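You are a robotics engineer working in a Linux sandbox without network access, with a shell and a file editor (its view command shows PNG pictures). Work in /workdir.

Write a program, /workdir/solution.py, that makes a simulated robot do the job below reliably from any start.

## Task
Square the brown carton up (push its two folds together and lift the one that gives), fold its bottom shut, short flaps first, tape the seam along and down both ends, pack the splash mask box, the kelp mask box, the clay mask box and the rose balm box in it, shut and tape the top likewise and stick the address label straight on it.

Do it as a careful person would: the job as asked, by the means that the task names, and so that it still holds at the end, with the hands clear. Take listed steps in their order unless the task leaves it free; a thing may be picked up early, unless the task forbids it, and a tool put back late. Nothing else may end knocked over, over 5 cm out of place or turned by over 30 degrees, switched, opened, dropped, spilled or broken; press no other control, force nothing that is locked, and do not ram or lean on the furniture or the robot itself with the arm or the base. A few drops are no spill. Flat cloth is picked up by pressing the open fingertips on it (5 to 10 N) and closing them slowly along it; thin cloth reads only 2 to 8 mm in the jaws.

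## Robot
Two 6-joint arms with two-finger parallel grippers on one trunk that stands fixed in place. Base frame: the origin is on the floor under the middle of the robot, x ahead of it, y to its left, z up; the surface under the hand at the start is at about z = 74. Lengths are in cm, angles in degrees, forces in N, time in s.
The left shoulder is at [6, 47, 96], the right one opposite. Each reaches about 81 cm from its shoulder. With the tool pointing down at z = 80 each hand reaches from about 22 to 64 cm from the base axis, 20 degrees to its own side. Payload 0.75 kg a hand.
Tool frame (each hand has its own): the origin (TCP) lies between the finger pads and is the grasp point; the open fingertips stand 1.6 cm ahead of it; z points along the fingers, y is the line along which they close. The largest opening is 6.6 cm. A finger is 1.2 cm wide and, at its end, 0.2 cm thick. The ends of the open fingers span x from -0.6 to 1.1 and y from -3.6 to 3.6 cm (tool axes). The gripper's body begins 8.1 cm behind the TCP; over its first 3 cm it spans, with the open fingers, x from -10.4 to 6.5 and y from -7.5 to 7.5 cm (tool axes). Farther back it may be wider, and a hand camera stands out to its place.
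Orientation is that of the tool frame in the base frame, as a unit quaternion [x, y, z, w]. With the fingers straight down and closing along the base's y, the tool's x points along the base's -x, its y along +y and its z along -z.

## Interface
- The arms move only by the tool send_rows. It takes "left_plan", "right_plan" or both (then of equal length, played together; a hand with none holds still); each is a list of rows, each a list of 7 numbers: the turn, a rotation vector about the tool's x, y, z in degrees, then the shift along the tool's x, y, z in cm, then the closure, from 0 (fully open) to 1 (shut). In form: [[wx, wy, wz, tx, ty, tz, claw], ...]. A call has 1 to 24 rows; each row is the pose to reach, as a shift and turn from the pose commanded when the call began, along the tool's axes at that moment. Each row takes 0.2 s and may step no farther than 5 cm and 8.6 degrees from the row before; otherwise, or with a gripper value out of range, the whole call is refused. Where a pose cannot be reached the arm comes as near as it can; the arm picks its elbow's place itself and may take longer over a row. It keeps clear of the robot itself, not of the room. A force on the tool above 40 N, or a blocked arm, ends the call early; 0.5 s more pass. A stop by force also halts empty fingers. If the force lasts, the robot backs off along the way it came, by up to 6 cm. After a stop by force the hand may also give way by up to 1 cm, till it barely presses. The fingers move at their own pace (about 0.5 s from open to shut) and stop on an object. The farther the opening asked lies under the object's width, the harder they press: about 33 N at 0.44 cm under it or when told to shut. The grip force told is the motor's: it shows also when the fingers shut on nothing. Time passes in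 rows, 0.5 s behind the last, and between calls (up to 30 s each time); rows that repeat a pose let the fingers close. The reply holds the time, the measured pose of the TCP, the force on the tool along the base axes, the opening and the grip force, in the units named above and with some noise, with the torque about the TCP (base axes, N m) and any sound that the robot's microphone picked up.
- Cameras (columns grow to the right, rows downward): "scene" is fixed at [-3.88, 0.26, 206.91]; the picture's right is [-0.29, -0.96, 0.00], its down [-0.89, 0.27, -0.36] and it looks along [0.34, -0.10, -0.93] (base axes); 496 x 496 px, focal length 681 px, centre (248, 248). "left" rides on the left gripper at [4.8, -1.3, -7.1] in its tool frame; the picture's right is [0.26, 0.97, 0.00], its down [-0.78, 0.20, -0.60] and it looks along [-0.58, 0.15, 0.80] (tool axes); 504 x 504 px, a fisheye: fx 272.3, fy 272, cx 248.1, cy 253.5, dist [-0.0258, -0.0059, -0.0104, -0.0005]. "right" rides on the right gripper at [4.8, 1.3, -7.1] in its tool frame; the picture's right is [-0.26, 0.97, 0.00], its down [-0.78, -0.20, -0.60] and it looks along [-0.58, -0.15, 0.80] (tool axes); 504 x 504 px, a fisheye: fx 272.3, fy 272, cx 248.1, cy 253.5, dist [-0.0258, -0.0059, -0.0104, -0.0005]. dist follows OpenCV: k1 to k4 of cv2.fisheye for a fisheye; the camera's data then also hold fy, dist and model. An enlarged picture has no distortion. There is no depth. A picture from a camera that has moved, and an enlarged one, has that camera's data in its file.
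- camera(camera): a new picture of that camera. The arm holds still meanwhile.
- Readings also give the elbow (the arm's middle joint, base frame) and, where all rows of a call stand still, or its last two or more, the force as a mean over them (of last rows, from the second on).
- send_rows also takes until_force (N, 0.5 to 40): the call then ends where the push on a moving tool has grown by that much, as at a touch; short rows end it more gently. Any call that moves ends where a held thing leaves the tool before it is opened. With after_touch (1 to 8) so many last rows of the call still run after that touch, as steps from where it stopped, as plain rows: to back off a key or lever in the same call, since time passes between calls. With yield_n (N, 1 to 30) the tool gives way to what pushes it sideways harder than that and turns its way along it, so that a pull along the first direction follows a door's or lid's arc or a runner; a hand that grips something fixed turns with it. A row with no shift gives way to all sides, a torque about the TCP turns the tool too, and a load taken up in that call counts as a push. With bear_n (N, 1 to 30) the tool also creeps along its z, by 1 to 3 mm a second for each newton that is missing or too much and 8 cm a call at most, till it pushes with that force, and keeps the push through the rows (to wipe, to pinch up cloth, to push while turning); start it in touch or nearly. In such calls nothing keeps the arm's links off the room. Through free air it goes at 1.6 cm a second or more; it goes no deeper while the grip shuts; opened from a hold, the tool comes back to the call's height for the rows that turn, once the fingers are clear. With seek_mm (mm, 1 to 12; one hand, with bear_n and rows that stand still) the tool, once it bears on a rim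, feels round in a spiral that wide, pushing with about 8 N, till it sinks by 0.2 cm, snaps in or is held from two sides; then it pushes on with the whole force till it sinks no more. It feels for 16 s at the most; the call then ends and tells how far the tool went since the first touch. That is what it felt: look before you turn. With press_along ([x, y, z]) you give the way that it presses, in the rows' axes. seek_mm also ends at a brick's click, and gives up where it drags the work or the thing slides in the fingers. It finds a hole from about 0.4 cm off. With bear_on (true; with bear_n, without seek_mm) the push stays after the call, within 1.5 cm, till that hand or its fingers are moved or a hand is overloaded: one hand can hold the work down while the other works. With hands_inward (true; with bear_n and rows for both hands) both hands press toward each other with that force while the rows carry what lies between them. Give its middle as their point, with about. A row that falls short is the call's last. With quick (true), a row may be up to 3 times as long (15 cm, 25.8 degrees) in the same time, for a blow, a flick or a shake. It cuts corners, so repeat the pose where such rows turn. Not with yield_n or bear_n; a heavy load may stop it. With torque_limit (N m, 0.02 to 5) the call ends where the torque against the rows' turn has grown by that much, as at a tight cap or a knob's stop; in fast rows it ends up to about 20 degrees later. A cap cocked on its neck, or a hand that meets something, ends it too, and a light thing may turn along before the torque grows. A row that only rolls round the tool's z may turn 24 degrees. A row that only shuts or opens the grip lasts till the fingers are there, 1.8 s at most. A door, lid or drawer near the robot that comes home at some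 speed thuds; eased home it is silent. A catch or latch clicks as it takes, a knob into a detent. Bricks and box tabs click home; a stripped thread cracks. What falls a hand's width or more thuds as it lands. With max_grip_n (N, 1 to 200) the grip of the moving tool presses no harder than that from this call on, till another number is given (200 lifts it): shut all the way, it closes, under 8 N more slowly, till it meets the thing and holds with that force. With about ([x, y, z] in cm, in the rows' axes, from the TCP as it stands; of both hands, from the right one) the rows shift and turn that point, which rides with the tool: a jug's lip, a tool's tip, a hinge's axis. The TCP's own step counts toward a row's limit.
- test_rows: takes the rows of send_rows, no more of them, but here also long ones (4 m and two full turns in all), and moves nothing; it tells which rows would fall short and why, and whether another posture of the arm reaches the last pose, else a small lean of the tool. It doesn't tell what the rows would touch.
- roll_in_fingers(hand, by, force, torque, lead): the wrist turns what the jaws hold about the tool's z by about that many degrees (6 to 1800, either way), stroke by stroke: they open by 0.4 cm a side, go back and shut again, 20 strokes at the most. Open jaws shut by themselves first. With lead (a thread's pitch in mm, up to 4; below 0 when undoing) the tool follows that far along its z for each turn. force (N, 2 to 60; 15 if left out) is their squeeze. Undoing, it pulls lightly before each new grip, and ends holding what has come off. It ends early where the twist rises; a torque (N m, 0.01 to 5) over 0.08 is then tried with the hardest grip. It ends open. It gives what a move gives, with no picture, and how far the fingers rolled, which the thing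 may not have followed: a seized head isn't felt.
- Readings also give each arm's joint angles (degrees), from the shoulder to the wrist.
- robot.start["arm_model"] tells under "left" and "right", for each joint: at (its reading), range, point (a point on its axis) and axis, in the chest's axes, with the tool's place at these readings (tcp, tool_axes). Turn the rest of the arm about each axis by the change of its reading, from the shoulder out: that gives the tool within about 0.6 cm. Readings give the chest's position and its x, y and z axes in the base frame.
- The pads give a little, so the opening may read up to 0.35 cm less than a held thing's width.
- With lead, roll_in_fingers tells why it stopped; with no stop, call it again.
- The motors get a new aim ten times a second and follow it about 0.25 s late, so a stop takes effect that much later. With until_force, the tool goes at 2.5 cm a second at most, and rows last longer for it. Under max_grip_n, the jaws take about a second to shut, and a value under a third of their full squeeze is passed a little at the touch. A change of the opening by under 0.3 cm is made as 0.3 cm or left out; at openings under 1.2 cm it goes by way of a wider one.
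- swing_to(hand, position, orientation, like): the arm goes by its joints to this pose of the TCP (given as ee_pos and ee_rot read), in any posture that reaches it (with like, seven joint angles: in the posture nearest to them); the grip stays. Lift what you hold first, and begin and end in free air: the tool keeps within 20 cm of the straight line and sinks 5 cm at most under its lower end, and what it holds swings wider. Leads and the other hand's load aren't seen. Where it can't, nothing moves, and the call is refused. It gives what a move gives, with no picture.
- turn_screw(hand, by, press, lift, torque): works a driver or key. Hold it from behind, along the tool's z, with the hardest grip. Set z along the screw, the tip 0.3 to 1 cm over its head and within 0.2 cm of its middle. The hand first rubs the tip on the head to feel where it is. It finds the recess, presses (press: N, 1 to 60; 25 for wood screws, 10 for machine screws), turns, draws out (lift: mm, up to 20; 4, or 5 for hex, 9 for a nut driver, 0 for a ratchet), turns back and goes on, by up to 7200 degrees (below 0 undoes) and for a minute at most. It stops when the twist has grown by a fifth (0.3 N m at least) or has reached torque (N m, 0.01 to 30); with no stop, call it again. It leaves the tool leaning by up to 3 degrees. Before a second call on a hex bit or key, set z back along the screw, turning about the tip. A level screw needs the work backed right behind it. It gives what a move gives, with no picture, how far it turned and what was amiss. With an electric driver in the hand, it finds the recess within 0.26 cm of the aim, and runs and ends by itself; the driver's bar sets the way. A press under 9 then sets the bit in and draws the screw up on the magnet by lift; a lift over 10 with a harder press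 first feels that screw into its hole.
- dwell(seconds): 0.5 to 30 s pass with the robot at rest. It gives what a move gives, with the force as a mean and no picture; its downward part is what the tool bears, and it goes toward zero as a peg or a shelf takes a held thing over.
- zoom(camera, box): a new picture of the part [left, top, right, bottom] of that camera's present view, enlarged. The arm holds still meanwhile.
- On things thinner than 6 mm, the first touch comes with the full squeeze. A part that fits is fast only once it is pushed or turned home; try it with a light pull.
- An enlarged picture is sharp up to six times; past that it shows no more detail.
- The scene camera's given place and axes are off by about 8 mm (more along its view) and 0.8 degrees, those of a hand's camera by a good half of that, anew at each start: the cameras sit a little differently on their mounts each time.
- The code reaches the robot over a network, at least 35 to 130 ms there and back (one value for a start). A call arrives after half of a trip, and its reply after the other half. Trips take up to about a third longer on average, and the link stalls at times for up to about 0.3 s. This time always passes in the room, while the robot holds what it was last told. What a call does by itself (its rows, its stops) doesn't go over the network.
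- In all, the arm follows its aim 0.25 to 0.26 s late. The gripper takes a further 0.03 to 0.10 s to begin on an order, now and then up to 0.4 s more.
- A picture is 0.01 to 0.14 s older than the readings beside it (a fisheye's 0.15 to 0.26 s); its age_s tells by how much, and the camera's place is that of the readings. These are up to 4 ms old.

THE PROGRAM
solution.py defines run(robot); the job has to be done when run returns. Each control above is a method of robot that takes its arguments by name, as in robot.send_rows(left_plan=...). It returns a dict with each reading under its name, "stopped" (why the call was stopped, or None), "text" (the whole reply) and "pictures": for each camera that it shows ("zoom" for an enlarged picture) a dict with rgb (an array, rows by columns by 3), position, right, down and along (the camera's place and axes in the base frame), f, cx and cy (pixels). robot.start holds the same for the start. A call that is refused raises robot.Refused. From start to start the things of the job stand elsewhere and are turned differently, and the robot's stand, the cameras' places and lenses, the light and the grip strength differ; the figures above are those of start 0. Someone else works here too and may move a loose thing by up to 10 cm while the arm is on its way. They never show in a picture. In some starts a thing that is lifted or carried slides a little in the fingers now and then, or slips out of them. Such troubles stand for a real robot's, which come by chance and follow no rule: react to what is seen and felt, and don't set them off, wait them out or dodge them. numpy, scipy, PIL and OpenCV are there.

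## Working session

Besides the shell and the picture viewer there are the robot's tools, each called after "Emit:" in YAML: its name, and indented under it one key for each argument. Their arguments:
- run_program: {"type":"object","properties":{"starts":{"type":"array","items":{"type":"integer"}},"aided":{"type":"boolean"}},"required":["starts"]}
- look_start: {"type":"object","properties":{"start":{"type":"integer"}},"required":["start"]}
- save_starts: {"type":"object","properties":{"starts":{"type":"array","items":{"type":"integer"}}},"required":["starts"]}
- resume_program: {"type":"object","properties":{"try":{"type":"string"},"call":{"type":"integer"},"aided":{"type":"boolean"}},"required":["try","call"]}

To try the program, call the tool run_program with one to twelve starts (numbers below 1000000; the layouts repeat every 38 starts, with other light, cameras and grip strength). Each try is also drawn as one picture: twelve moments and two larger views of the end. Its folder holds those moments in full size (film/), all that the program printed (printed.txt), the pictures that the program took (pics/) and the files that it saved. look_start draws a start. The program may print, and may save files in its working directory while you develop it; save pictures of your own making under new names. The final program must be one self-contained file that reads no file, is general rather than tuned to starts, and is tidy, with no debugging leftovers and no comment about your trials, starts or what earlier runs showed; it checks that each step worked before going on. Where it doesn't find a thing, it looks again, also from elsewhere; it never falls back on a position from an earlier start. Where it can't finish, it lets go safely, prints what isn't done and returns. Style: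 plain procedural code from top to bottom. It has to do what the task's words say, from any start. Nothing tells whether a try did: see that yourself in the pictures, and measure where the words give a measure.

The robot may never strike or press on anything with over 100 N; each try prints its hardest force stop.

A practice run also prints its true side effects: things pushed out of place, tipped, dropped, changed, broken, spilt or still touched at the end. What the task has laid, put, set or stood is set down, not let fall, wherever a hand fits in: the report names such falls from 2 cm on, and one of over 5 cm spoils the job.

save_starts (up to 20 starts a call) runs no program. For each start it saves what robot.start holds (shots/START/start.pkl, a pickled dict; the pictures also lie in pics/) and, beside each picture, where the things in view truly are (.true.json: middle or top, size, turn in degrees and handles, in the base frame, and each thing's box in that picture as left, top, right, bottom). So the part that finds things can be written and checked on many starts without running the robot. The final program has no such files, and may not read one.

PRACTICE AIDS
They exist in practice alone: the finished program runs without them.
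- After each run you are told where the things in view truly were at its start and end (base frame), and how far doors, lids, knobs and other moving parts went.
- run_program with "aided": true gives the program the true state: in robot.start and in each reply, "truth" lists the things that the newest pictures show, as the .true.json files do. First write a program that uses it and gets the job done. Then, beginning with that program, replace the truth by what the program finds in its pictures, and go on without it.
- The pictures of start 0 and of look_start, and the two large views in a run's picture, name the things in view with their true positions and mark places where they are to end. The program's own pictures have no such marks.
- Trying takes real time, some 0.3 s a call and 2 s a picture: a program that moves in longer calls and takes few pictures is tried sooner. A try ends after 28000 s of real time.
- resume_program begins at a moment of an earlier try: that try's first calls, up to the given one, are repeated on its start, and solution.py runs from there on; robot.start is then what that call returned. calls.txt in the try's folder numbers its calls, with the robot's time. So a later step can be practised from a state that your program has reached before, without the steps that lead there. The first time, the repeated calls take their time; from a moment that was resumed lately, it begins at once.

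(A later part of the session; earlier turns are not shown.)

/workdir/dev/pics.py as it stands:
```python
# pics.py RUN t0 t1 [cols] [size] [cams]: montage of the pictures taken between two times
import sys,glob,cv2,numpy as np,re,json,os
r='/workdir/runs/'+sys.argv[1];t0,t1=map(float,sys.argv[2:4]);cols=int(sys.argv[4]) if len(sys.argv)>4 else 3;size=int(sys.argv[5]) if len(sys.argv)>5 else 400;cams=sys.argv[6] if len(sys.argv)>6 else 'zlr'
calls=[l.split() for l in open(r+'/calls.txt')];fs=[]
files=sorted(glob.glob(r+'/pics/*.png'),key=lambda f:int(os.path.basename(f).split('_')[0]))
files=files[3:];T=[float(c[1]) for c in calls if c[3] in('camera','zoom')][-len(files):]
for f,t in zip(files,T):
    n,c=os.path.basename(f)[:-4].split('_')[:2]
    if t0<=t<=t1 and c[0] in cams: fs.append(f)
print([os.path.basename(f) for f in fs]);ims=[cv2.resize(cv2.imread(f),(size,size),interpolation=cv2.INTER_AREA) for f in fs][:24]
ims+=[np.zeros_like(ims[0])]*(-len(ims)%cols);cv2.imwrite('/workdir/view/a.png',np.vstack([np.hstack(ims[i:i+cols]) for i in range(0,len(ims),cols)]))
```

Emit:
run_program:
  starts: [4,5,10,13,19,36,28,33]
  aided: true

```text
start 4: the program ran to its end; ended at 2259 s after 1500 calls; force stops 8, the hardest at 48 N; side effects: order label is still touched; picture: runs/110_start4/film.png
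truly, at the start (base frame, cm): brown carton middle [46.2, -23.3, 74.2], turned -90.0 degrees; splash mask box middle [35.3, -5.7, 76.3], turned -160.0 degrees; brown carton inside top [41.2, -23.3, 81.8], turned -90.0 degrees; kelp mask box middle [62.7, -6.1, 75.8], turned -36.0 degrees; clay mask box middle [49.1, 17.6, 76.3], turned 155.0 degrees; rose balm box middle [38.1, 5.3, 75.6], turned -17.0 degrees; address label middle [57.7, 7.8, 81.5], turned -90.0 degrees; brown carton back wall middle [46.2, -38.2, 75.1], turned to 178.0 degrees (shut 90.0, open 0.0); brown carton back bottom flap middle [36.8, -38.2, 75.1], turned to 0.0 degrees (shut 90.0, open 0.0); brown carton back top flap middle [55.6, -38.2, 75.1], turned to 0.0 degrees (shut 90.0, open 0.0); brown carton left wall middle [46.2, -19.7, 74.8], turned to 2.0 degrees (shut 90.0, open 0.0); brown carton front bottom flap middle [36.8, -23.3, 74.2], turned to 0.0 degrees (shut 90.0, open 0.0); brown carton front top flap middle [55.6, -23.3, 74.2], turned to 0.0 degrees (shut 90.0, open 0.0); label feeder middle [60.3, 7.7, 77.7], turned -90.0 degrees; brown carton left bottom flap middle [37.2, -19.7, 74.8], turned to 0.0 degrees (shut 90.0, open 0.0); brown carton left top flap middle [55.2, -19.7, 74.8], turned to 0.0 degrees (shut 90.0, open 0.0)
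truly, at the end (base frame, cm): brown carton middle [41.3, -18.0, 79.7], turned 139.0 degrees; brown carton inside top [46.3, -12.2, 74.8], turned 139.0 degrees; address label middle [32.4, 55.2, 103.6], turned 21.0 degrees; kelp oil vial middle [34.7, 39.2, 76.8], turned -90.0 degrees; red tape gun middle [50.2, -64.9, 76.9], turned 9.0 degrees; bamboo tray middle [47.7, 55.2, 75.5], turned -90.0 degrees; pink massage stone middle [48.2, 36.8, 78.5], turned -90.0 degrees; white clay brush middle [54.5, 36.7, 81.0], turned -90.0 degrees; small pink bowl middle [38.2, 31.7, 75.8], turned -90.0 degrees; jade face roller middle [60.1, 36.8, 80.8], turned -90.0 degrees; drying stand middle [53.7, 36.7, 75.5], turned -90.0 degrees
truly, parts that move: brown carton back wall turns from 90 (shut) to 0 (open) degrees: 178 at the start, 48.7 to 178 on the way, 90.1 at the end; brown carton back bottom flap turns from 90 (shut) to 0 (open) degrees: 0 at the start, -45.5 to 90.4 on the way, 90 at the end; brown carton back top flap turns from 90 (shut) to 0 (open) degrees: 0 at the start, -74.5 to 90.4 on the way, 90.3 at the end; brown carton left wall turns from 90 (shut) to 0 (open) degrees: 2 at the start, 2 to 131.3 on the way, 89.9 at the end; brown carton front bottom flap turns from 90 (shut) to 0 (open) degrees: 0 at the start, -35.1 to 90.4 on the way, 90 at the end; brown carton front top flap turns from 90 (shut) to 0 (open) degrees: 0 at the start, -71 to 90.4 on the way, 90.1 at the end; brown carton left bottom flap turns from 90 (shut) to 0 (open) degrees: 0 at the start, 0 to 148.5 on the way, 89.7 at the end; brown carton left top flap turns from 90 (shut) to 0 (open) degrees: 0 at the start, 0 to 135.3 on the way, 90 at the end
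SAVED s0 190.7
SAVED s1 197.7
SAVED s2 458.2
SAVED s3 710.8
SAVED s4 917.1
SAVED s5 1032.1
SAVED s6 1299.9
SAVED s7 1477.0
SAVED s8 1683.4
Trouble: the label is not straight on the carton.
Trouble: the feeder is not to be seen.
Trouble: the feeder is not to be seen.
Trouble: the feeder is not to be seen.
Not done: stick the label on.

start 5: the program ran to its end; ended at 1380 s after 922 calls; force stops 0; side effects: none; picture: runs/110_start5/film.png
truly, at the start (base frame, cm): brown carton middle [46.5, -20.0, 74.2], turned -88.0 degrees; splash mask box middle [38.5, 3.5, 76.3], turned -17.0 degrees; brown carton inside top [41.6, -20.1, 81.8], turned -88.0 degrees; kelp mask box middle [54.0, 4.0, 75.8], turned -171.0 degrees; clay mask box middle [42.2, 18.9, 76.3], turned 178.0 degrees; rose balm box middle [28.9, 16.4, 75.6], turned 43.0 degrees; address label middle [54.4, 15.8, 81.5], turned -88.0 degrees; brown carton left bottom flap middle [37.4, -16.7, 74.8], turned to 0.0 degrees (shut 90.0, open 0.0); brown carton front bottom flap middle [37.1, -20.3, 74.2], turned to 0.0 degrees (shut 90.0, open 0.0); brown carton left wall middle [46.4, -16.4, 74.8], turned to 2.0 degrees (shut 90.0, open 0.0); label feeder middle [57.0, 15.9, 77.7], turned -88.0 degrees; brown carton back bottom flap middle [37.6, -35.2, 75.1], turned to 0.0 degrees (shut 90.0, open 0.0); small pink bowl middle [33.2, 36.7, 75.8], turned -90.0 degrees; brown carton back wall middle [47.0, -34.9, 75.1], turned to 178.0 degrees (shut 90.0, open 0.0); brown carton left top flap middle [55.4, -16.1, 74.8], turned to 0.0 degrees (shut 90.0, open 0.0); brown carton front top flap middle [55.9, -19.6, 74.2], turned to 0.0 degrees (shut 90.0, open 0.0)
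truly, at the end (base frame, cm): brown carton middle [33.2, -9.0, 79.7], turned 155.0 degrees; splash mask box middle [38.7, 2.5, 77.1], turned 156.0 degrees; brown carton inside top [36.5, -2.1, 74.8], turned 155.0 degrees; kelp mask box middle [36.1, -5.4, 76.5], turned 157.0 degrees; clay mask box middle [38.3, 1.3, 81.7], turned 154.0 degrees; rose balm box middle [26.9, 17.7, 75.6], turned 30.0 degrees; address label middle [54.4, 15.8, 81.5], turned -88.0 degrees; kelp oil vial middle [29.7, 44.2, 76.8], turned -90.0 degrees; white clay brush middle [49.5, 41.7, 81.0], turned -90.0 degrees; pink massage stone middle [43.2, 41.8, 78.5], turned -90.0 degrees; red tape gun middle [45.9, -59.4, 76.9], turned 10.0 degrees; bamboo tray middle [42.7, 60.2, 75.5], turned -90.0 degrees; jade face roller middle [55.1, 41.8, 80.8], turned -90.0 degrees; small pink bowl middle [33.2, 36.7, 75.8], turned -90.0 degrees; drying stand middle [48.7, 41.7, 75.5], turned -90.0 degrees
truly, parts that move: brown carton left bottom flap turns from 90 (shut) to 0 (open) degrees: 0 at the start, -1.5 to 151.4 on the way, 89.7 at the end; brown carton front bottom flap turns from 90 (shut) to 0 (open) degrees: 0 at the start, -34 to 90.7 on the way, 90 at the end; brown carton left wall turns from 90 (shut) to 0 (open) degrees: 2 at the start, 2 to 133.1 on the way, 88.5 at the end; brown carton back bottom flap turns from 90 (shut) to 0 (open) degrees: 0 at the start, -46.9 to 90.7 on the way, 90 at the end; brown carton back wall turns from 90 (shut) to 0 (open) degrees: 178 at the start, 46.9 to 178 on the way, 91.5 at the end; brown carton left top flap turns from 90 (shut) to 0 (open) degrees: 0 at the start, -2.2 to 0 on the way, -1.3 at the end; brown carton front top flap turns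 from 90 (shut) to 0 (open) degrees: 0 at the start, -70.7 to 6.9 on the way, -40.6 at the end; brown carton back top flap turns from 90 (shut) to 0 (open) degrees: 0 at the start, -74.2 to 2.5 on the way, -42.9 at the end
SAVED s0 197.3
SAVED s1 204.5
SAVED s2 478.5
SAVED s3 717.3
SAVED s4 901.0
SAVED s5 1021.9
Trouble: the rose balm box could not be packed.
Trouble: the rose balm box could not be packed.
Trouble: the rose balm box could not be packed.
Trouble: the rose balm box could not be packed.
Not done: pack the boxes, fold the top shut, tape the top, stick the label on.

start 10: the program ran to its end; ended at 2246 s after 1436 calls; force stops 6, the hardest at 54 N; side effects: none; picture: runs/110_start10/film.png
truly, at the start (base frame, cm): brown carton middle [51.9, -24.6, 74.2], turned -72.0 degrees; splash mask box middle [40.2, -7.2, 76.3], turned 6.0 degrees; brown carton inside top [47.2, -26.1, 81.8], turned -72.0 degrees; kelp mask box middle [60.5, -3.5, 75.8], turned -63.0 degrees; clay mask box middle [45.7, 3.0, 76.3], turned 173.0 degrees; rose balm box middle [43.7, 11.9, 75.6], turned -98.0 degrees; address label middle [56.0, 11.1, 81.5], turned -80.0 degrees; brown carton back bottom flap middle [47.6, -41.7, 75.1], turned to 0.0 degrees (shut 90.0, open 0.0); brown carton front bottom flap middle [43.0, -27.5, 74.2], turned to 0.0 degrees (shut 90.0, open 0.0); brown carton left bottom flap middle [42.3, -24.0, 74.8], turned to 0.0 degrees (shut 90.0, open 0.0); brown carton back wall middle [56.5, -38.8, 75.1], turned to 178.0 degrees (shut 90.0, open 0.0); brown carton left wall middle [50.8, -21.2, 74.8], turned to 2.0 degrees (shut 90.0, open 0.0); label feeder middle [58.6, 11.5, 77.7], turned -80.0 degrees; small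 pink bowl middle [38.2, 31.7, 75.8], turned -90.0 degrees; brown carton back top flap middle [65.5, -35.9, 75.1], turned to 0.0 degrees (shut 90.0, open 0.0); brown carton front top flap middle [60.8, -21.6, 74.2], turned to 0.0 degrees (shut 90.0, open 0.0)
truly, at the end (base frame, cm): brown carton middle [38.3, -15.7, 79.7], turned 133.0 degrees; brown carton inside top [43.9, -10.4, 74.8], turned 133.0 degrees; address label middle [38.7, -5.5, 85.5], turned -127.0 degrees; pink massage stone middle [48.2, 36.8, 78.5], turned -90.0 degrees; small pink bowl middle [38.2, 31.7, 75.8], turned -90.0 degrees; red tape gun middle [58.8, -64.7, 76.9], turned 13.0 degrees; drying stand middle [53.7, 36.7, 75.5], turned -90.0 degrees
truly, parts that move: brown carton back bottom flap turns from 90 (shut) to 0 (open) degrees: 0 at the start, -49.7 to 90.6 on the way, 90 at the end; brown carton front bottom flap turns from 90 (shut) to 0 (open) degrees: 0 at the start, -32.5 to 90.6 on the way, 90 at the end; brown carton left bottom flap turns from 90 (shut) to 0 (open) degrees: 0 at the start, -1 to 148.3 on the way, 89.7 at the end; brown carton back wall turns from 90 (shut) to 0 (open) degrees: 178 at the start, 45 to 178 on the way, 90.2 at the end; brown carton left wall turns from 90 (shut) to 0 (open) degrees: 2 at the start, 2 to 135 on the way, 89.8 at the end; brown carton back top flap turns from 90 (shut) to 0 (open) degrees: 0 at the start, -74.7 to 90.3 on the way, 90.1 at the end; brown carton front top flap turns from 90 (shut) to 0 (open) degrees: 0 at the start, -70.9 to 90.3 on the way, 90.1 at the end; brown carton left top flap turns from 90 (shut) to 0 (open) degrees: 0 at the start, 0 to 135.3 on the way, 89.8 at the end
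SAVED s0 201.5
SAVED s1 208.5
SAVED s2 572.3
SAVED s3 816.7
SAVED s4 1045.7
SAVED s5 1169.3
Trouble: the kelp mask box does not go in.
Trouble: the kelp mask box does not go in.
SAVED s6 1647.1
SAVED s7 1834.8
SAVED s8 2058.4
SAVED s9 2238.3
The carton is packed, taped and labelled.

start 13: the program ran to its end; ended at 2524 s after 1774 calls; force stops 0; side effects: none; picture: runs/110_start13/film.png
truly, at the start (base frame, cm): brown carton middle [40.9, -7.4, 74.2], turned -69.0 degrees; splash mask box middle [46.3, 12.3, 76.3], turned 5.0 degrees; brown carton inside top [36.3, -9.2, 81.8], turned -69.0 degrees; kelp mask box middle [62.3, 18.1, 75.8], turned -155.0 degrees; clay mask box middle [45.4, 27.3, 76.3], turned 112.0 degrees; rose balm box middle [35.5, 22.3, 75.6], turned -65.0 degrees; address label middle [57.1, 31.0, 81.5], turned -79.0 degrees; brown carton left bottom flap middle [31.2, -7.4, 74.8], turned to 0.0 degrees (shut 90.0, open 0.0); brown carton front bottom flap middle [32.1, -10.9, 74.2], turned to 0.0 degrees (shut 90.0, open 0.0); brown carton left wall middle [39.6, -4.2, 74.8], turned to 2.0 degrees (shut 90.0, open 0.0); brown carton back bottom flap middle [37.6, -24.8, 75.1], turned to 0.0 degrees (shut 90.0, open 0.0); brown carton back wall middle [46.3, -21.4, 75.1], turned to 178.0 degrees (shut 90.0, open 0.0); brown carton left top flap middle [48.0, -0.9, 74.8], turned to 0.0 degrees (shut 90.0, open 0.0); brown carton front top flap middle [49.6, -4.0, 74.2], turned to 0.0 degrees (shut 90.0, open 0.0); brown carton back top flap middle [55.1, -18.0, 75.1], turned to 0.0 degrees (shut 90.0, open 0.0); label feeder middle [59.7, 31.5, 77.7], turned -79.0 degrees
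truly, at the end (base frame, cm): brown carton middle [35.0, -16.0, 79.7], turned 147.0 degrees; brown carton inside top [39.2, -9.6, 74.8], turned 147.0 degrees; address label middle [41.0, -6.2, 85.5], turned -123.0 degrees; kelp oil vial middle [34.7, 59.2, 76.8], turned -90.0 degrees; pink massage stone middle [48.2, 56.8, 78.5], turned -90.0 degrees; small pink bowl middle [38.2, 51.7, 75.8], turned -90.0 degrees; white clay brush middle [54.5, 56.7, 81.0], turned -90.0 degrees; jade face roller middle [60.1, 56.8, 80.8], turned -90.0 degrees; drying stand middle [53.7, 56.7, 75.5], turned -90.0 degrees; bamboo tray middle [47.7, 75.2, 75.5], turned -90.0 degrees; red tape gun middle [57.1, -45.6, 76.9], turned 11.0 degrees
truly, parts that move: brown carton left bottom flap turns from 90 (shut) to 0 (open) degrees: 0 at the start, -0.9 to 147 on the way, 89.7 at the end; brown carton front bottom flap turns from 90 (shut) to 0 (open) degrees: 0 at the start, -35.2 to 90.5 on the way, 90.1 at the end; brown carton left wall turns from 90 (shut) to 0 (open) degrees: 2 at the start, 2 to 133 on the way, 90.3 at the end; brown carton back bottom flap turns from 90 (shut) to 0 (open) degrees: 0 at the start, -49.7 to 90.5 on the way, 90 at the end; brown carton back wall turns from 90 (shut) to 0 (open) degrees: 178 at the start, 47 to 178 on the way, 89.7 at the end; brown carton left top flap turns from 90 (shut) to 0 (open) degrees: 0 at the start, -1.5 to 135.2 on the way, 90 at the end; brown carton front top flap turns from 90 (shut) to 0 (open) degrees: 0 at the start, -70.4 to 90.4 on the way, 89.9 at the end; brown carton back top flap turns from 90 (shut) to 0 (open) degrees: 0 at the start, -75.1 to 90.4 on the way, 90.3 at the end
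SAVED s0 193.2
SAVED s1 199.2
Trouble: the splash mask box slipped out of the fingers.
SAVED s2 445.0
SAVED s3 674.6
SAVED s4 842.8
SAVED s5 957.2
Trouble: the kelp mask box slipped out of the fingers.
SAVED s6 1319.7
SAVED s7 1500.1
Trouble: the tape does not stick to the end of the carton.
Trouble: the tape broke on its way.
Trouble: the tape broke on its way.
Trouble: the gun slipped out of the fingers.
SAVED s8 2435.2
SAVED s9 2516.9
The carton is packed, taped and labelled.

start 19: the program ran to its end; ended at 2245 s after 1454 calls; force stops 0; side effects: none; picture: runs/110_start19/film.png
truly, at the start (base frame, cm): brown carton middle [34.6, -9.3, 74.2], turned -66.0 degrees; splash mask box middle [33.9, 9.0, 76.3], turned 12.0 degrees; brown carton inside top [30.0, -11.3, 81.8], turned -66.0 degrees; kelp mask box middle [63.2, 16.5, 75.8], turned -105.0 degrees; clay mask box middle [31.2, 17.9, 76.3], turned 22.0 degrees; rose balm box middle [34.2, 29.3, 75.6], turned -23.0 degrees; address label middle [48.0, 25.5, 81.5], turned -96.0 degrees; label feeder middle [50.6, 25.2, 77.7], turned -96.0 degrees; white clay brush middle [49.5, 51.7, 81.0], turned -90.0 degrees; pink massage stone middle [43.2, 51.8, 78.5], turned -90.0 degrees; small pink bowl middle [33.2, 46.7, 75.8], turned -90.0 degrees; jade face roller middle [55.1, 51.8, 80.8], turned -90.0 degrees; brown carton left bottom flap middle [24.9, -9.8, 74.8], turned to 0.0 degrees (shut 90.0, open 0.0); brown carton left wall middle [33.1, -6.1, 74.8], turned to 2.0 degrees (shut 90.0, open 0.0); brown carton front bottom flap middle [26.0, -13.1, 74.2], turned to 0.0 degrees (shut 90.0, open 0.0); drying stand middle [48.7, 51.7, 75.5], turned -90.0 degrees
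truly, at the end (base frame, cm): brown carton middle [35.9, -16.8, 79.7], turned 145.0 degrees; brown carton inside top [40.2, -10.5, 74.8], turned 145.0 degrees; rose balm box middle [39.1, -12.1, 79.7], turned -125.0 degrees; address label middle [48.0, 25.6, 81.5], turned -97.0 degrees; pink massage stone middle [43.2, 51.8, 78.5], turned -90.0 degrees; kelp oil vial middle [29.7, 54.2, 76.8], turned -90.0 degrees; small pink bowl middle [33.2, 46.7, 75.8], turned -90.0 degrees; drying stand middle [48.7, 51.7, 75.5], turned -90.0 degrees
truly, parts that move: brown carton left bottom flap turns from 90 (shut) to 0 (open) degrees: 0 at the start, 0 to 146.8 on the way, 89.7 at the end; brown carton left wall turns from 90 (shut) to 0 (open) degrees: 2 at the start, 2 to 134.3 on the way, 89.9 at the end; brown carton front bottom flap turns from 90 (shut) to 0 (open) degrees: 0 at the start, -36.9 to 90.4 on the way, 90 at the end; brown carton back bottom flap turns from 90 (shut) to 0 (open) degrees: 0 at the start, -41.9 to 90.4 on the way, 90 at the end; brown carton left top flap turns from 90 (shut) to 0 (open) degrees: 0 at the start, -3.6 to 135.3 on the way, 89.9 at the end; brown carton front top flap turns from 90 (shut) to 0 (open) degrees: 0 at the start, -69.6 to 90.3 on the way, 90.1 at the end; brown carton back wall turns from 90 (shut) to 0 (open) degrees: 178 at the start, 45.7 to 178 on the way, 90.1 at the end; brown carton back top flap turns from 90 (shut) to 0 (open) degrees: 0 at the start, -73.5 to 90.3 on the way, 90.2 at the end
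SAVED s0 198.4
SAVED s1 205.9
SAVED s2 623.0
SAVED s3 860.0
SAVED s4 1074.0
SAVED s5 1194.5
SAVED s6 1498.7
SAVED s7 1683.5
Trouble: the tape broke on its way.
Trouble: the tape broke on its way.
Trouble: the gun slipped out of the fingers.
Trouble: the tape gun is out of reach.
Trouble: the tape gun is out of reach.
Not done: tape the top, stick the label on.

start 36: the program ran to its end; ended at 1952 s after 1327 calls; force stops 3, the hardest at 49 N; side effects: kelp mask box was let fall 2 cm into its place; picture: runs/110_start36/film.png
truly, at the start (base frame, cm): splash mask box middle [38.5, -7.4, 76.3], turned 166.0 degrees; brown carton inside top [41.2, -23.3, 81.8], turned -90.0 degrees; kelp mask box middle [45.1, 17.4, 75.8], turned -108.0 degrees; clay mask box middle [45.5, 2.0, 76.3], turned 40.0 degrees; rose balm box middle [33.8, 15.5, 75.6], turned -60.0 degrees; address label middle [57.7, 7.8, 81.5], turned -90.0 degrees; small pink bowl middle [38.2, 31.7, 75.8], turned -90.0 degrees; brown carton left bottom flap middle [37.2, -19.7, 74.8], turned to 0.0 degrees (shut 90.0, open 0.0); brown carton front bottom flap middle [36.8, -23.3, 74.2], turned to 0.0 degrees (shut 90.0, open 0.0); brown carton left wall middle [46.2, -19.7, 74.8], turned to 2.0 degrees (shut 90.0, open 0.0); label feeder middle [60.3, 7.7, 77.7], turned -90.0 degrees; pink massage stone middle [48.2, 36.8, 78.5], turned -90.0 degrees; brown carton back bottom flap middle [36.8, -38.2, 75.1], turned to 0.0 degrees (shut 90.0, open 0.0); kelp oil vial middle [34.7, 39.2, 76.8], turned -90.0 degrees; white clay brush middle [54.5, 36.7, 81.0], turned -90.0 degrees; brown carton left top flap middle [55.2, -19.7, 74.8], turned to 0.0 degrees (shut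 90.0, open 0.0)
truly, at the end (base frame, cm): brown carton middle [39.4, -19.5, 79.7], turned 140.0 degrees; brown carton inside top [44.3, -13.6, 74.8], turned 140.0 degrees; address label middle [41.2, -6.6, 85.5], turned -125.0 degrees; kelp oil vial middle [34.7, 39.2, 76.8], turned -90.0 degrees; red tape gun middle [49.0, -63.5, 76.9], turned 11.0 degrees; bamboo tray middle [47.7, 55.2, 75.5], turned -90.0 degrees; pink massage stone middle [48.2, 36.8, 78.5], turned -90.0 degrees; white clay brush middle [54.5, 36.7, 81.0], turned -90.0 degrees; small pink bowl middle [38.2, 31.7, 75.8], turned -90.0 degrees; jade face roller middle [60.1, 36.8, 80.8], turned -90.0 degrees; drying stand middle [53.7, 36.7, 75.5], turned -90.0 degrees
truly, parts that move: brown carton left bottom flap turns from 90 (shut) to 0 (open) degrees: 0 at the start, -1.1 to 150.1 on the way, 89.8 at the end; brown carton front bottom flap turns from 90 (shut) to 0 (open) degrees: 0 at the start, -39.8 to 90.5 on the way, 90 at the end; brown carton left wall turns from 90 (shut) to 0 (open) degrees: 2 at the start, 2 to 131.5 on the way, 89.9 at the end; brown carton back bottom flap turns from 90 (shut) to 0 (open) degrees: 0 at the start, -46.3 to 90.6 on the way, 90 at the end; brown carton left top flap turns from 90 (shut) to 0 (open) degrees: 0 at the start, -2.3 to 135.3 on the way, 89.9 at the end; brown carton back wall turns from 90 (shut) to 0 (open) degrees: 178 at the start, 48.5 to 178 on the way, 90.1 at the end; brown carton front top flap turns from 90 (shut) to 0 (open) degrees: 0 at the start, -71.4 to 90.5 on the way, 89.9 at the end; brown carton back top flap turns from 90 (shut) to 0 (open) degrees: 0 at the start, -74.1 to 90.5 on the way, 90.2 at the end
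SAVED s0 196.3
SAVED s1 203.5
SAVED s2 593.6
SAVED s3 823.0
SAVED s4 998.0
SAVED s5 1115.8
SAVED s6 1409.9
SAVED s7 1592.5
SAVED s8 1809.2
SAVED s9 1945.1
The carton is packed, taped and labelled.

start 28: the program ran to its end; ended at 1756 s after 1148 calls; force stops 0; side effects: none; picture: runs/110_start28/film.png
truly, at the start (base frame, cm): brown carton middle [43.8, -16.1, 74.2], turned -103.0 degrees; splash mask box middle [38.8, 26.4, 76.3], turned 170.0 degrees; brown carton inside top [39.0, -15.0, 81.8], turned -103.0 degrees; kelp mask box middle [56.6, 6.5, 75.8], turned -168.0 degrees; clay mask box middle [41.1, 13.8, 76.3], turned 165.0 degrees; rose balm box middle [41.3, 2.9, 75.6], turned -127.0 degrees; address label middle [53.1, 20.0, 81.5], turned -91.0 degrees; brown carton front bottom flap middle [34.7, -14.0, 74.2], turned to 0.0 degrees (shut 90.0, open 0.0); brown carton back bottom flap middle [31.3, -28.7, 75.1], turned to 0.0 degrees (shut 90.0, open 0.0); brown carton left bottom flap middle [35.8, -10.7, 74.8], turned to 0.0 degrees (shut 90.0, open 0.0); brown carton back wall middle [40.5, -30.7, 75.1], turned to 178.0 degrees (shut 90.0, open 0.0); brown carton left wall middle [44.6, -12.7, 74.8], turned to 2.0 degrees (shut 90.0, open 0.0); brown carton front top flap middle [53.0, -18.2, 74.2], turned to 0.0 degrees (shut 90.0, open 0.0); brown carton left top flap middle [53.4, -14.7, 74.8], turned to 0.0 degrees (shut 90.0, open 0.0); brown carton back top flap middle [49.6, -32.8, 75.1], turned to 0.0 degrees (shut 90.0, open 0.0); label feeder middle [55.7, 19.9, 77.7], turned -91.0 degrees
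truly, at the end (base frame, cm): brown carton middle [35.1, -15.6, 79.7], turned 147.0 degrees; brown carton inside top [39.2, -9.2, 74.8], turned 147.0 degrees; address label middle [40.6, -6.3, 85.6], turned -124.0 degrees; drying stand middle [53.7, 46.7, 75.5], turned -90.0 degrees; red tape gun middle [55.5, -50.0, 76.9], turned 16.0 degrees
truly, parts that move: brown carton front bottom flap turns from 90 (shut) to 0 (open) degrees: 0 at the start, -38.1 to 90.6 on the way, 90 at the end; brown carton back bottom flap turns from 90 (shut) to 0 (open) degrees: 0 at the start, -42.6 to 90.6 on the way, 90 at the end; brown carton left bottom flap turns from 90 (shut) to 0 (open) degrees: 0 at the start, 0 to 149.3 on the way, 89.7 at the end; brown carton back wall turns from 90 (shut) to 0 (open) degrees: 178 at the start, 45.6 to 178 on the way, 90.1 at the end; brown carton left wall turns from 90 (shut) to 0 (open) degrees: 2 at the start, 2 to 134.4 on the way, 89.9 at the end; brown carton front top flap turns from 90 (shut) to 0 (open) degrees: 0 at the start, -70.4 to 90.3 on the way, 89.9 at the end; brown carton left top flap turns from 90 (shut) to 0 (open) degrees: 0 at the start, -1.8 to 135.2 on the way, 90 at the end; brown carton back top flap turns from 90 (shut) to 0 (open) degrees: 0 at the start, -73.9 to 90.3 on the way, 90.3 at the end
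SAVED s0 191.1
SAVED s1 197.8
SAVED s2 453.0
SAVED s3 680.2
SAVED s4 848.5
SAVED s5 964.8
SAVED s6 1263.2
SAVED s7 1440.6
SAVED s8 1657.6
SAVED s9 1749.2
The carton is packed, taped and labelled.

start 33: the program ran to its end; ended at 1448 s after 880 calls; force stops 3, the hardest at 42 N; side effects: none; picture: runs/110_start33/film.png
truly, at the start (base frame, cm): brown carton middle [44.0, -7.3, 74.2], turned -86.0 degrees; splash mask box middle [50.3, 15.5, 76.3], turned -161.0 degrees; brown carton inside top [39.1, -7.7, 81.8], turned -86.0 degrees; kelp mask box middle [64.4, 13.4, 75.8], turned -83.0 degrees; clay mask box middle [41.5, 32.4, 76.3], turned 180.0 degrees; rose balm box middle [33.0, 33.5, 75.6], turned -70.0 degrees; address label middle [57.1, 31.6, 81.5], turned -95.0 degrees; brown carton left bottom flap middle [34.8, -4.5, 74.8], turned to 0.0 degrees (shut 90.0, open 0.0); brown carton front bottom flap middle [34.7, -8.0, 74.2], turned to 0.0 degrees (shut 90.0, open 0.0); brown carton left wall middle [43.8, -3.8, 74.8], turned to 2.0 degrees (shut 90.0, open 0.0); brown carton back bottom flap middle [35.9, -23.0, 75.1], turned to 0.0 degrees (shut 90.0, open 0.0); brown carton left top flap middle [52.7, -3.1, 74.8], turned to 0.0 degrees (shut 90.0, open 0.0); brown carton back wall middle [45.2, -22.3, 75.1], turned to 178.0 degrees (shut 90.0, open 0.0); brown carton front top flap middle [53.4, -6.6, 74.2], turned to 0.0 degrees (shut 90.0, open 0.0); brown carton back top flap middle [54.6, -21.5, 75.1], turned to 0.0 degrees (shut 90.0, open 0.0); label feeder middle [59.7, 31.4, 77.7], turned -95.0 degrees
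truly, at the end (base frame, cm): brown carton middle [32.3, 38.4, 74.2], turned -96.0 degrees; splash mask box middle [29.5, -44.3, 76.3], turned 90.0 degrees; brown carton inside top [27.4, 38.9, 81.8], turned -96.0 degrees; kelp mask box middle [62.4, 9.4, 75.8], turned -85.0 degrees; clay mask box middle [53.1, 9.9, 76.3], turned -180.0 degrees; rose balm box middle [56.2, 20.2, 75.6], turned 90.0 degrees; address label middle [57.1, 31.6, 81.5], turned -95.0 degrees; brown carton left wall middle [32.9, 43.8, 79.4], turned to 40.7 degrees (shut 90.0, open 0.0); kelp oil vial middle [34.7, 59.2, 76.8], turned -91.0 degrees; brown carton left bottom flap middle [24.0, 44.7, 79.4], turned to 0.0 degrees (shut 90.0, open 0.0); pink massage stone middle [48.2, 56.8, 78.5], turned -90.0 degrees; brown carton left top flap middle [41.8, 42.8, 79.3], turned to 1.3 degrees (shut 90.0, open 0.0); small pink bowl middle [38.2, 51.7, 75.8], turned -90.0 degrees; white clay brush middle [54.5, 56.7, 81.0], turned -90.0 degrees; jade face roller middle [60.1, 56.8, 80.8], turned -90.0 degrees; brown carton back wall middle [31.2, 27.0, 84.3], turned to 139.3 degrees (shut 90.0, open 0.0)
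truly, parts that move: brown carton left bottom flap turns from 90 (shut) to 0 (open) degrees: 0 at the start, 0 to 0 on the way, 0 at the end; brown carton front bottom flap turns from 90 (shut) to 0 (open) degrees: 0 at the start, 0 to 0.4 on the way, 0.2 at the end; brown carton left wall turns from 90 (shut) to 0 (open) degrees: 2 at the start, 2 to 101.8 on the way, 40.7 at the end; brown carton back bottom flap turns from 90 (shut) to 0 (open) degrees: 0 at the start, -1.3 to 0.1 on the way, -1.1 at the end; brown carton left top flap turns from 90 (shut) to 0 (open) degrees: 0 at the start, 0 to 1.8 on the way, 1.3 at the end; brown carton back wall turns from 90 (shut) to 0 (open) degrees: 178 at the start, 78.2 to 178 on the way, 139.3 at the end; brown carton front top flap turns from 90 (shut) to 0 (open) degrees: 0 at the start, 0 to 0.4 on the way, 0.2 at the end; brown carton back top flap turns from 90 (shut) to 0 (open) degrees: 0 at the start, 0 to 0.1 on the way, 0.1 at the end
SAVED s0 195.0
SAVED s1 201.0
Trouble: a hand met something on its way.
Trouble: a hand met something on its way.
Trouble: the carton does not look as it should.
Trouble: a hand met something on its way.
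Not done: square the carton up, fold its bottom shut, tape the bottom, turn the carton over, pack the boxes, fold the top shut, tape the top, stick the label on.
```

```bash
cd /workdir; for r in runs/110_*; do echo "## $r"; grep -v SAVED $r/printed.txt | cut -c1-200 | tail -8; done
```

```text
## runs/110_start10
Trouble: the kelp mask box does not go in.
Trouble: the kelp mask box does not go in.
The carton is packed, taped and labelled.
## runs/110_start13
Trouble: the splash mask box slipped out of the fingers.
Trouble: the kelp mask box slipped out of the fingers.
Trouble: the tape does not stick to the end of the carton.
Trouble: the tape broke on its way.
Trouble: the tape broke on its way.
Trouble: the gun slipped out of the fingers.
The carton is packed, taped and labelled.
## runs/110_start19
Trouble: the tape broke on its way.
Trouble: the tape broke on its way.
Trouble: the gun slipped out of the fingers.
Trouble: the tape gun is out of reach.
Trouble: the tape gun is out of reach.
Not done: tape the top, stick the label on.
## runs/110_start28
The carton is packed, taped and labelled.
## runs/110_start33
Trouble: a hand met something on its way.
Trouble: a hand met something on its way.
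Trouble: the carton does not look as it should.
Trouble: a hand met something on its way.
Not done: square the carton up, fold its bottom shut, tape the bottom, turn the carton over, pack the boxes, fold the top shut, tape the top, stick the label on.
## runs/110_start36
The carton is packed, taped and labelled.
## runs/110_start4
Trouble: the label is not straight on the carton.
Trouble: the feeder is not to be seen.
Trouble: the feeder is not to be seen.
Trouble: the feeder is not to be seen.
Not done: stick the label on.
## runs/110_start5
Trouble: the rose balm box could not be packed.
Trouble: the rose balm box could not be packed.
Trouble: the rose balm box could not be packed.
Trouble: the rose balm box could not be packed.
Not done: pack the boxes, fold the top shut, tape the top, stick the label on.
```

```bash
cd /workdir; grep -h -E "^lift|^level" runs/110_*/log.txt | cut -c1-140; echo; grep -A16 "^level" runs/110_start33/log.txt | head -24 | cut -c1-175; echo; grep -B1 "passed its limit" runs/110_start{4,10,36}/log.txt | grep -v "^--" | cut -c15-135
```

```text
level [-0.01  0.01] out [-0.49 -0.33] most 17.1
lifted [-0.07 -0.1  -0.09 -0.08 -0.11 -0.03 -0.11 -0.27 -0.49 -0.42 -0.42]
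level [0.01 0.09] out [-0.37 -0.52] most 15.8
lifted [-0.09 -0.11 -0.17 -0.19 -0.14 -0.17 -0.1  -0.28 -0.75 -0.94 -0.77]
level [-0.09 -0.07] out [ 0.23 -0.88] most 17.9
lifted [-0.33 -0.41 -0.37 -0.38 -0.34 -0.16 -0.17 -0.12 -0.13 -0.05 -0.08]
level [ 0.06 -0.07] out [-0.45 -0.49] most 16.9
lifted [ 0.04  0.04  0.01  0.02 -0.04 -0.02 -0.04 -0.11 -0.41 -0.26 -0.24]
level [-0.03  0.02] out [ 0.14 -0.82] most 19.8
lift fails 4 tilts False [-0.31 -6.28] 0.0
level [-0.02 -0.09] out [-0.29 -0.76] most 17.9
lift fails 4 tilts False [-0.91 -7.59] -0.1
level [-0.02 -0.21] out [-0.37 -0.62] most 16.5
lift fails 45 tilts True [-0.01 -0.02 -0.01 -0.04  0.06  0.22  0.88  1.73] -0.2
level [-0.03 -0.08] out [-0.33 -0.69] most 16.5
lifted [-0.09 -0.14 -0.17 -0.21 -0.26 -0.36 -0.42 -0.51 -0.81 -0.69 -0.83]
level [ 0.08 -0.06] out [-0.5 -0.5] most 16.5
lift fails 26.106556971362235 tilts False [-3.73] -0.06
level [ 0.06 -0.19] out [-0.5 -0.5] most 16.4
lifted [ 0.04 -0.26 -0.42 -0.63 -0.47 -0.28]
level [ 0.15 -0.16] out [-0.5 -0.5] most 18.7
lifted [ 0.04 -0.11 -0.06 -0.08]
level [ 0.18 -0.11] out [-0.5 -0.5] most 32.7
lifted [-0.4  -1.05 -0.85 -0.7 ]
level [ 0.23 -0.1 ] out [-0.5 -0.5] most 32.4
lifted [-0.26 -0.61 -0.44 -0.27 -0.31]
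level [ 0.2  -0.08] out [-0.5 -0.5] most 31.7
lift fails 86 tilts True [-0.18 -0.14  1.93  4.51] -0.16
level [-0.08 -0.14] out [-0.61 -0.29] most 22.7
lift fails 30 tilts True [-0.04 -0.04  0.01  0.07  0.25  0.48  1.16] 0.0
level [-0.04 -0.  ] out [-0.3  -0.49] most 22.3
lift fails 4 tilts False [-0.08 -6.65] 0.14
level [-0.08 -0.13] out [-0.4  -0.37] most 22.2
lift fails 4 tilts False [-2.04 -5.12] 0.04000000000000001
level [-0.1  -0.09] out [-0.62 -0.21] most 18.1
lifted [-0.09 -0.08 -0.09 -0.1  -0.06 -0.   -0.1   0.01 -0.42 -0.3  -0.24]
level [0.05 0.02] out [ 0.22 -0.74] most 22.2
lift fails 4 tilts False [-0.29 -6.39] 0.0
level [ 0.08 -0.07] out [-0.46 -0.35] most 22.9
lifted [-0.11 -0.1  -0.13 -0.14 -0.1   0.07  0.57 -0.11 -0.12  0.11  0.15]
level [ 0.04 -0.04] out [-0.25 -0.76] most 23.7
lifted [-0.1  -0.11 -0.13 -0.11 -0.11 -0.01 -0.06 -0.07 -0.14  0.15  0.13]

level [-0.03  0.02] out [ 0.14 -0.82] most 19.8
lift fails 4 tilts False [-0.31 -6.28] 0.0
 t320.0 l tip[43.91  9.18 74.08] lag[ 1.74  2.48 -0.07] r[-1.7  0.2 -0.8] push[  1.2 -16.   -5. ] F[ 0.5 -0.5 -1.8] w0.0 q[ 39.  44.  85.  23.  40. -64.] 
 t320.0 r tip[ 46.83 -22.49  75.49] lag[ 1.57 -3.83 -0.46] r[1.9 0.9 2.2] push[-1.2 16.  -0.4] F[-0.5  1.5 -1.2] w0.0 q[ 22.  38.  95.  30.  46. -96.] 
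 320.0 C[44.0, -2.9, 74.2]y-79t0 kw=178 lw=2 rw=2
see 330.6 [ 44.82  -3.02 -78.58] corner 2.6 [0. 0. 0. 0.] 0.52
   true 330.6 C[44.0, -3.0, 74.2]y-79t0 kw=178 lw=2
squaring room -0.4
squaring spot [ 44.82  -3.02 -78.58] [ 45.81   0.   -78.58]
confirm 345.5 carton True [ 44.72  -3.05 -78.53] d [-0.1  -0.03  0.05] 0.55
dragged t353.7 r tip[47.39 -7.29 75.05] lag[-0.1  -0.07 -0.43] r[-0.1 -0.   0.3] push[ 0.9  2.8 -7. ] F[-4.5 -7.3  9.8] w6.6 q[44. 60. 48. -0. 72. 32.] 
see 364.9 [ 46.08   0.16 -78.51] corner 2.1 [0. 0. 0. 0.] 0.53
   true 364.9 C[45.2, 0.2, 74.2]y-78t0 kw=178 lw=2
squaring room 1.1
confirm 372.7 carton True [ 45.86   0.05 -78.37] d [-0.22 -0.1   0.15] 0.56
level [-0.02 -0.09] out [-0.29 -0.76] most 17.9
lift fails 4 tilts False [-0.91 -7.59] -0.1
 t386.9 l tip[41.7   8.97 74.09] lag[ 1.8   2.51 -0.09] r[-1.8  0.1 -1.5] push[  3.2 -15.7  -5. ] F[-0.3  0.4 -0.7] w0.0 q[ 42.  41.  91.  22.  34. -55.] 
 t386.9 r tip[ 48.78 -20.33  75.5 ] lag[ 2.33 -5.13 -0.58] r[2.6 1.3 3.3] push[-3.2 15.7 -0.4] F[ 2.1  0.5 -0.7] w0.0 q[ 23.  44.  84.  28.  54. -99.] 
 386.9 C[44.2, -2.0, 74.2]y-71t0 kw=178 lw=2 rw=2
see 397.7 [ 44.63  -2.2  -71.39] corner 1.7 [0. 0. 0. 0.] 0.52
   true 397.7 C[44.2, -2.1, 74.2]y-71t0 kw=178 lw=2
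squaring room 0.2
squaring spot [ 44.63  -2.2  -71.39] [ 45.81   0.   -71.39]

4/log.txt-confirm 1691.9 feeder True [ 60.17   7.37 -90.78] d [ 0.06 -0.   -0.19] 0.61
4/log.txt:  ! 1695.9 {'stopped': 'stopped in row 1 (left hand): the force on the tool passed its limit at 42 N (the readi
4/log.txt:  ! 1699.2 {'stopped': 'stopped in row 1 (left hand): the force on the tool passed its limit at 48 N (the readi
4/log.txt-confirm 1716.6 feeder True [ 60.17   7.37 -90.79] d [ 0.    0.   -0.01] 0.59
4/log.txt:  ! 1720.4 {'stopped': 'stopped in row 1 (left hand): the force on the tool passed its limit at 42 N (the readi
4/log.txt:  ! 1723.8 {'stopped': 'stopped in row 1 (left hand): the force on the tool passed its limit at 48 N (the readi
4/log.txt-confirm 1741.2 feeder True [ 60.17   7.37 -90.82] d [ 0.   -0.   -0.03] 0.59
4/log.txt:  ! 1745.3 {'stopped': 'stopped in row 1 (left hand): the force on the tool passed its limit at 47 N (the readi
4/log.txt:  ! 1748.6 {'stopped': 'stopped in row 1 (left hand): the force on the tool passed its limit at 45 N (the readi
4/log.txt-confirm 1766.5 feeder True [ 60.18   7.37 -90.83] d [ 0.01  0.   -0.  ] 0.61
4/log.txt:  ! 1770.3 {'stopped': 'stopped in row 1 (left hand): the force on the tool passed its limit at 41 N (the readi
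4/log.txt:  ! 1773.6 {'stopped': 'stopped in row 1 (left hand): the force on the tool passed its limit at 45 N (the readi
10/log.txt-confirm 2067.2 feeder True [ 59.1   11.16 -79.94] d [ 0.02 -0.03 -0.03] 0.63
10/log.txt:  ! 2072.3 {'stopped': 'stopped in row 1 (left hand): the force on the tool passed its limit at 47 N (the read
10/log.txt:  ! 2075.9 {'stopped': 'stopped in row 1 (left hand): the force on the tool passed its limit at 54 N (the read
10/log.txt-confirm 2095.2 feeder True [ 59.1   11.16 -79.92] d [-0.    0.01  0.02] 0.64
10/log.txt:  ! 2100.1 {'stopped': 'stopped in row 1 (left hand): the force on the tool passed its limit at 47 N (the read
10/log.txt:  ! 2103.6 {'stopped': 'stopped in row 1 (left hand): the force on the tool passed its limit at 54 N (the read
10/log.txt-confirm 2122.8 feeder True [ 59.1   11.16 -79.97] d [-0.   -0.   -0.05] 0.63
10/log.txt:  ! 2127.7 {'stopped': 'stopped in row 1 (left hand): the force on the tool passed its limit at 43 N (the read
10/log.txt:  ! 2131.4 {'stopped': 'stopped in row 1 (left hand): the force on the tool passed its limit at 50 N (the read
36/log.txt-confirm 1817.2 feeder True [ 60.2    8.01 -89.66] d [ 0.01 -0.04 -0.4 ] 0.58
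36/log.txt:  ! 1821.4 {'stopped': 'stopped in row 1 (left hand): the force on the tool passed its limit at 44 N (the read
36/log.txt-  ! 1823.8 {'the left wrist leant on something, up to 17 N': ''}
36/log.txt:  ! 1824.8 {'stopped': 'stopped in row 1 (left hand): the force on the tool passed its limit at 49 N (the read
36/log.txt-confirm 1844.2 feeder True [ 60.21   8.   -89.6 ] d [ 0.01 -0.01  0.06] 0.63
36/log.txt:  ! 1851.1 {'stopped': 'stopped in row 1 (left hand): the force on the tool passed its limit at 41 N (the read
```

```bash
cd /workdir; grep -E "^(bears|alone|100|115|134|see|lifted)| C\[" runs/110_start33/log.txt | sed -n '12,26p' | cut -c1-140; echo; grep -A7 "^bears" runs/110_start28/log.txt | cut -c1-130; grep -H "^skew" runs/110_*/log.txt | uniq | cut -c10-; python3 dev/pics.py 110_start4 1685 1712 4 380 zl
```

```text
   true 431.7 C[45.4, 0.0, 74.2]y-72t0 kw=178 lw=2
 462.4 C[45.1, 0.4, 75.1]y-72t3 kw=146 lw=34 rw=34
see 477.7 [ 45.62   0.57 -71.77] corner 4.4 [0. 0. 0. 0.] 0.53
   true 477.7 C[45.1, 0.7, 74.2]y-72t0 kw=175 lw=5
lifted [-0.09 -0.14 -0.17 -0.21 -0.26 -0.36 -0.42 -0.51 -0.81 -0.69 -0.83]
 520.1 C[44.4, 1.0, 78.0]y-72t17 kw=113 lw=67 rw=67
bears t522.0 r tip[48.77 -9.97 87.62] lag[ 0.43 -0.22  0.62] r[-1.1 -0.3  0.5] push[-0.9  2.9 -6. ] F[-0.6 -2.   1.1] w0.0 q[ 32.  43.  60. 
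 522.0 C[44.2, 1.2, 78.8]y-72t22 kw=119 lw=61 rw=61
alone t524.0 r tip[48.57 -9.76 87.45] lag[ 0.63 -0.43  0.8 ] r[-1.2 -0.2  0.8] push[-0.9  2.9 -6. ] F[-1.1 -1.  -0.3] w0.0 q[ 32.  43.  60. 
 524.0 C[39.4, 11.7, 74.2]y-70t0 kw=155 lw=25 rw=25
100 t525.4 r tip[47.69 -7.51 87.31] lag[ 0.71 -0.21  0.81] r[-1.2  0.2  1.2] push[-0.8  2.4 -6. ] F[-4.2 -1.7  0.6] w0.0 q[ 35.  44.  58.  2
 525.4 C[39.4, 11.7, 74.2]y-70t0 kw=155 lw=25 rw=25
115 t527.3 r tip[46.69 -4.3  86.12] lag[0.55 0.09 0.83] r[-1.4  0.2  0.9] push[-0.5  1.4 -5. ] F[-3.3 -3.   0.3] w0.0 q[ 38.  48.  53.  25. 
 527.3 C[39.4, 11.7, 74.2]y-70t0 kw=155 lw=25 rw=25
134 t529.4 r tip[46.08 -0.86 83.75] lag[-0.1   0.51  0.91] r[-1.8 -0.1  0.6] push[ 0.  0. -4.] F[-4.  -3.2 -0.2] w0.0 q[ 41.  54.  46.  24. 

bears t410.2 r tip[ 41.78 -26.95  89.5 ] lag[-0.27 -0.55 -0.79] r[ 0.7 -1.  -0.1] push[ 0.7  2.9 -6. ] F[-3.  -3.3 14.2] w0.0 q[ 1
 410.2 C[43.4, -16.2, 74.5]y-102t2 kw=85 lw=95 rw=95
alone t412.1 r tip[ 41.82 -26.77  89.5 ] lag[-0.31 -0.72 -0.79] r[ 0.9 -1.1 -0.4] push[ 0.7  2.9 -6. ] F[-2.6 -0.6 13.5] w0.0 q[ 1
 412.1 C[43.4, -16.2, 74.2]y-102t0 kw=86 lw=94 rw=94
100 t413.5 r tip[ 42.32 -24.35  89.21] lag[-0.22 -0.63 -0.62] r[ 0.6 -1.   0.1] push[ 0.6  2.4 -6. ] F[-0.3  0.3 11.3] w0.0 q[ 22.
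 413.5 C[43.4, -16.2, 74.2]y-102t0 kw=77 lw=103 rw=103
115 t415.3 r tip[ 42.93 -21.17  87.19] lag[ 0.01 -0.2   0.22] r[-0.8 -0.3  0.5] push[ 0.3  1.5 -5. ] F[ 0.2 -1.8  2.4] w0.0 q[ 26.
 415.3 C[43.4, -16.0, 74.2]y-102t0 kw=62 lw=118 rw=118
start10/log.txt:skew -10 -2.4
start13/log.txt:skew 0 2.0
start28/log.txt:skew 0 2.0
start36/log.txt:skew 10 -2.3
start36/log.txt:skew -10 -2.3
start4/log.txt:skew 0 -2.2
start4/log.txt:skew -10 -2.2
start4/log.txt:skew -10 -2.3
start4/log.txt:skew 10 -2.2
['1195_zoom.png', '1196_left.png', '1212_zoom.png']
```

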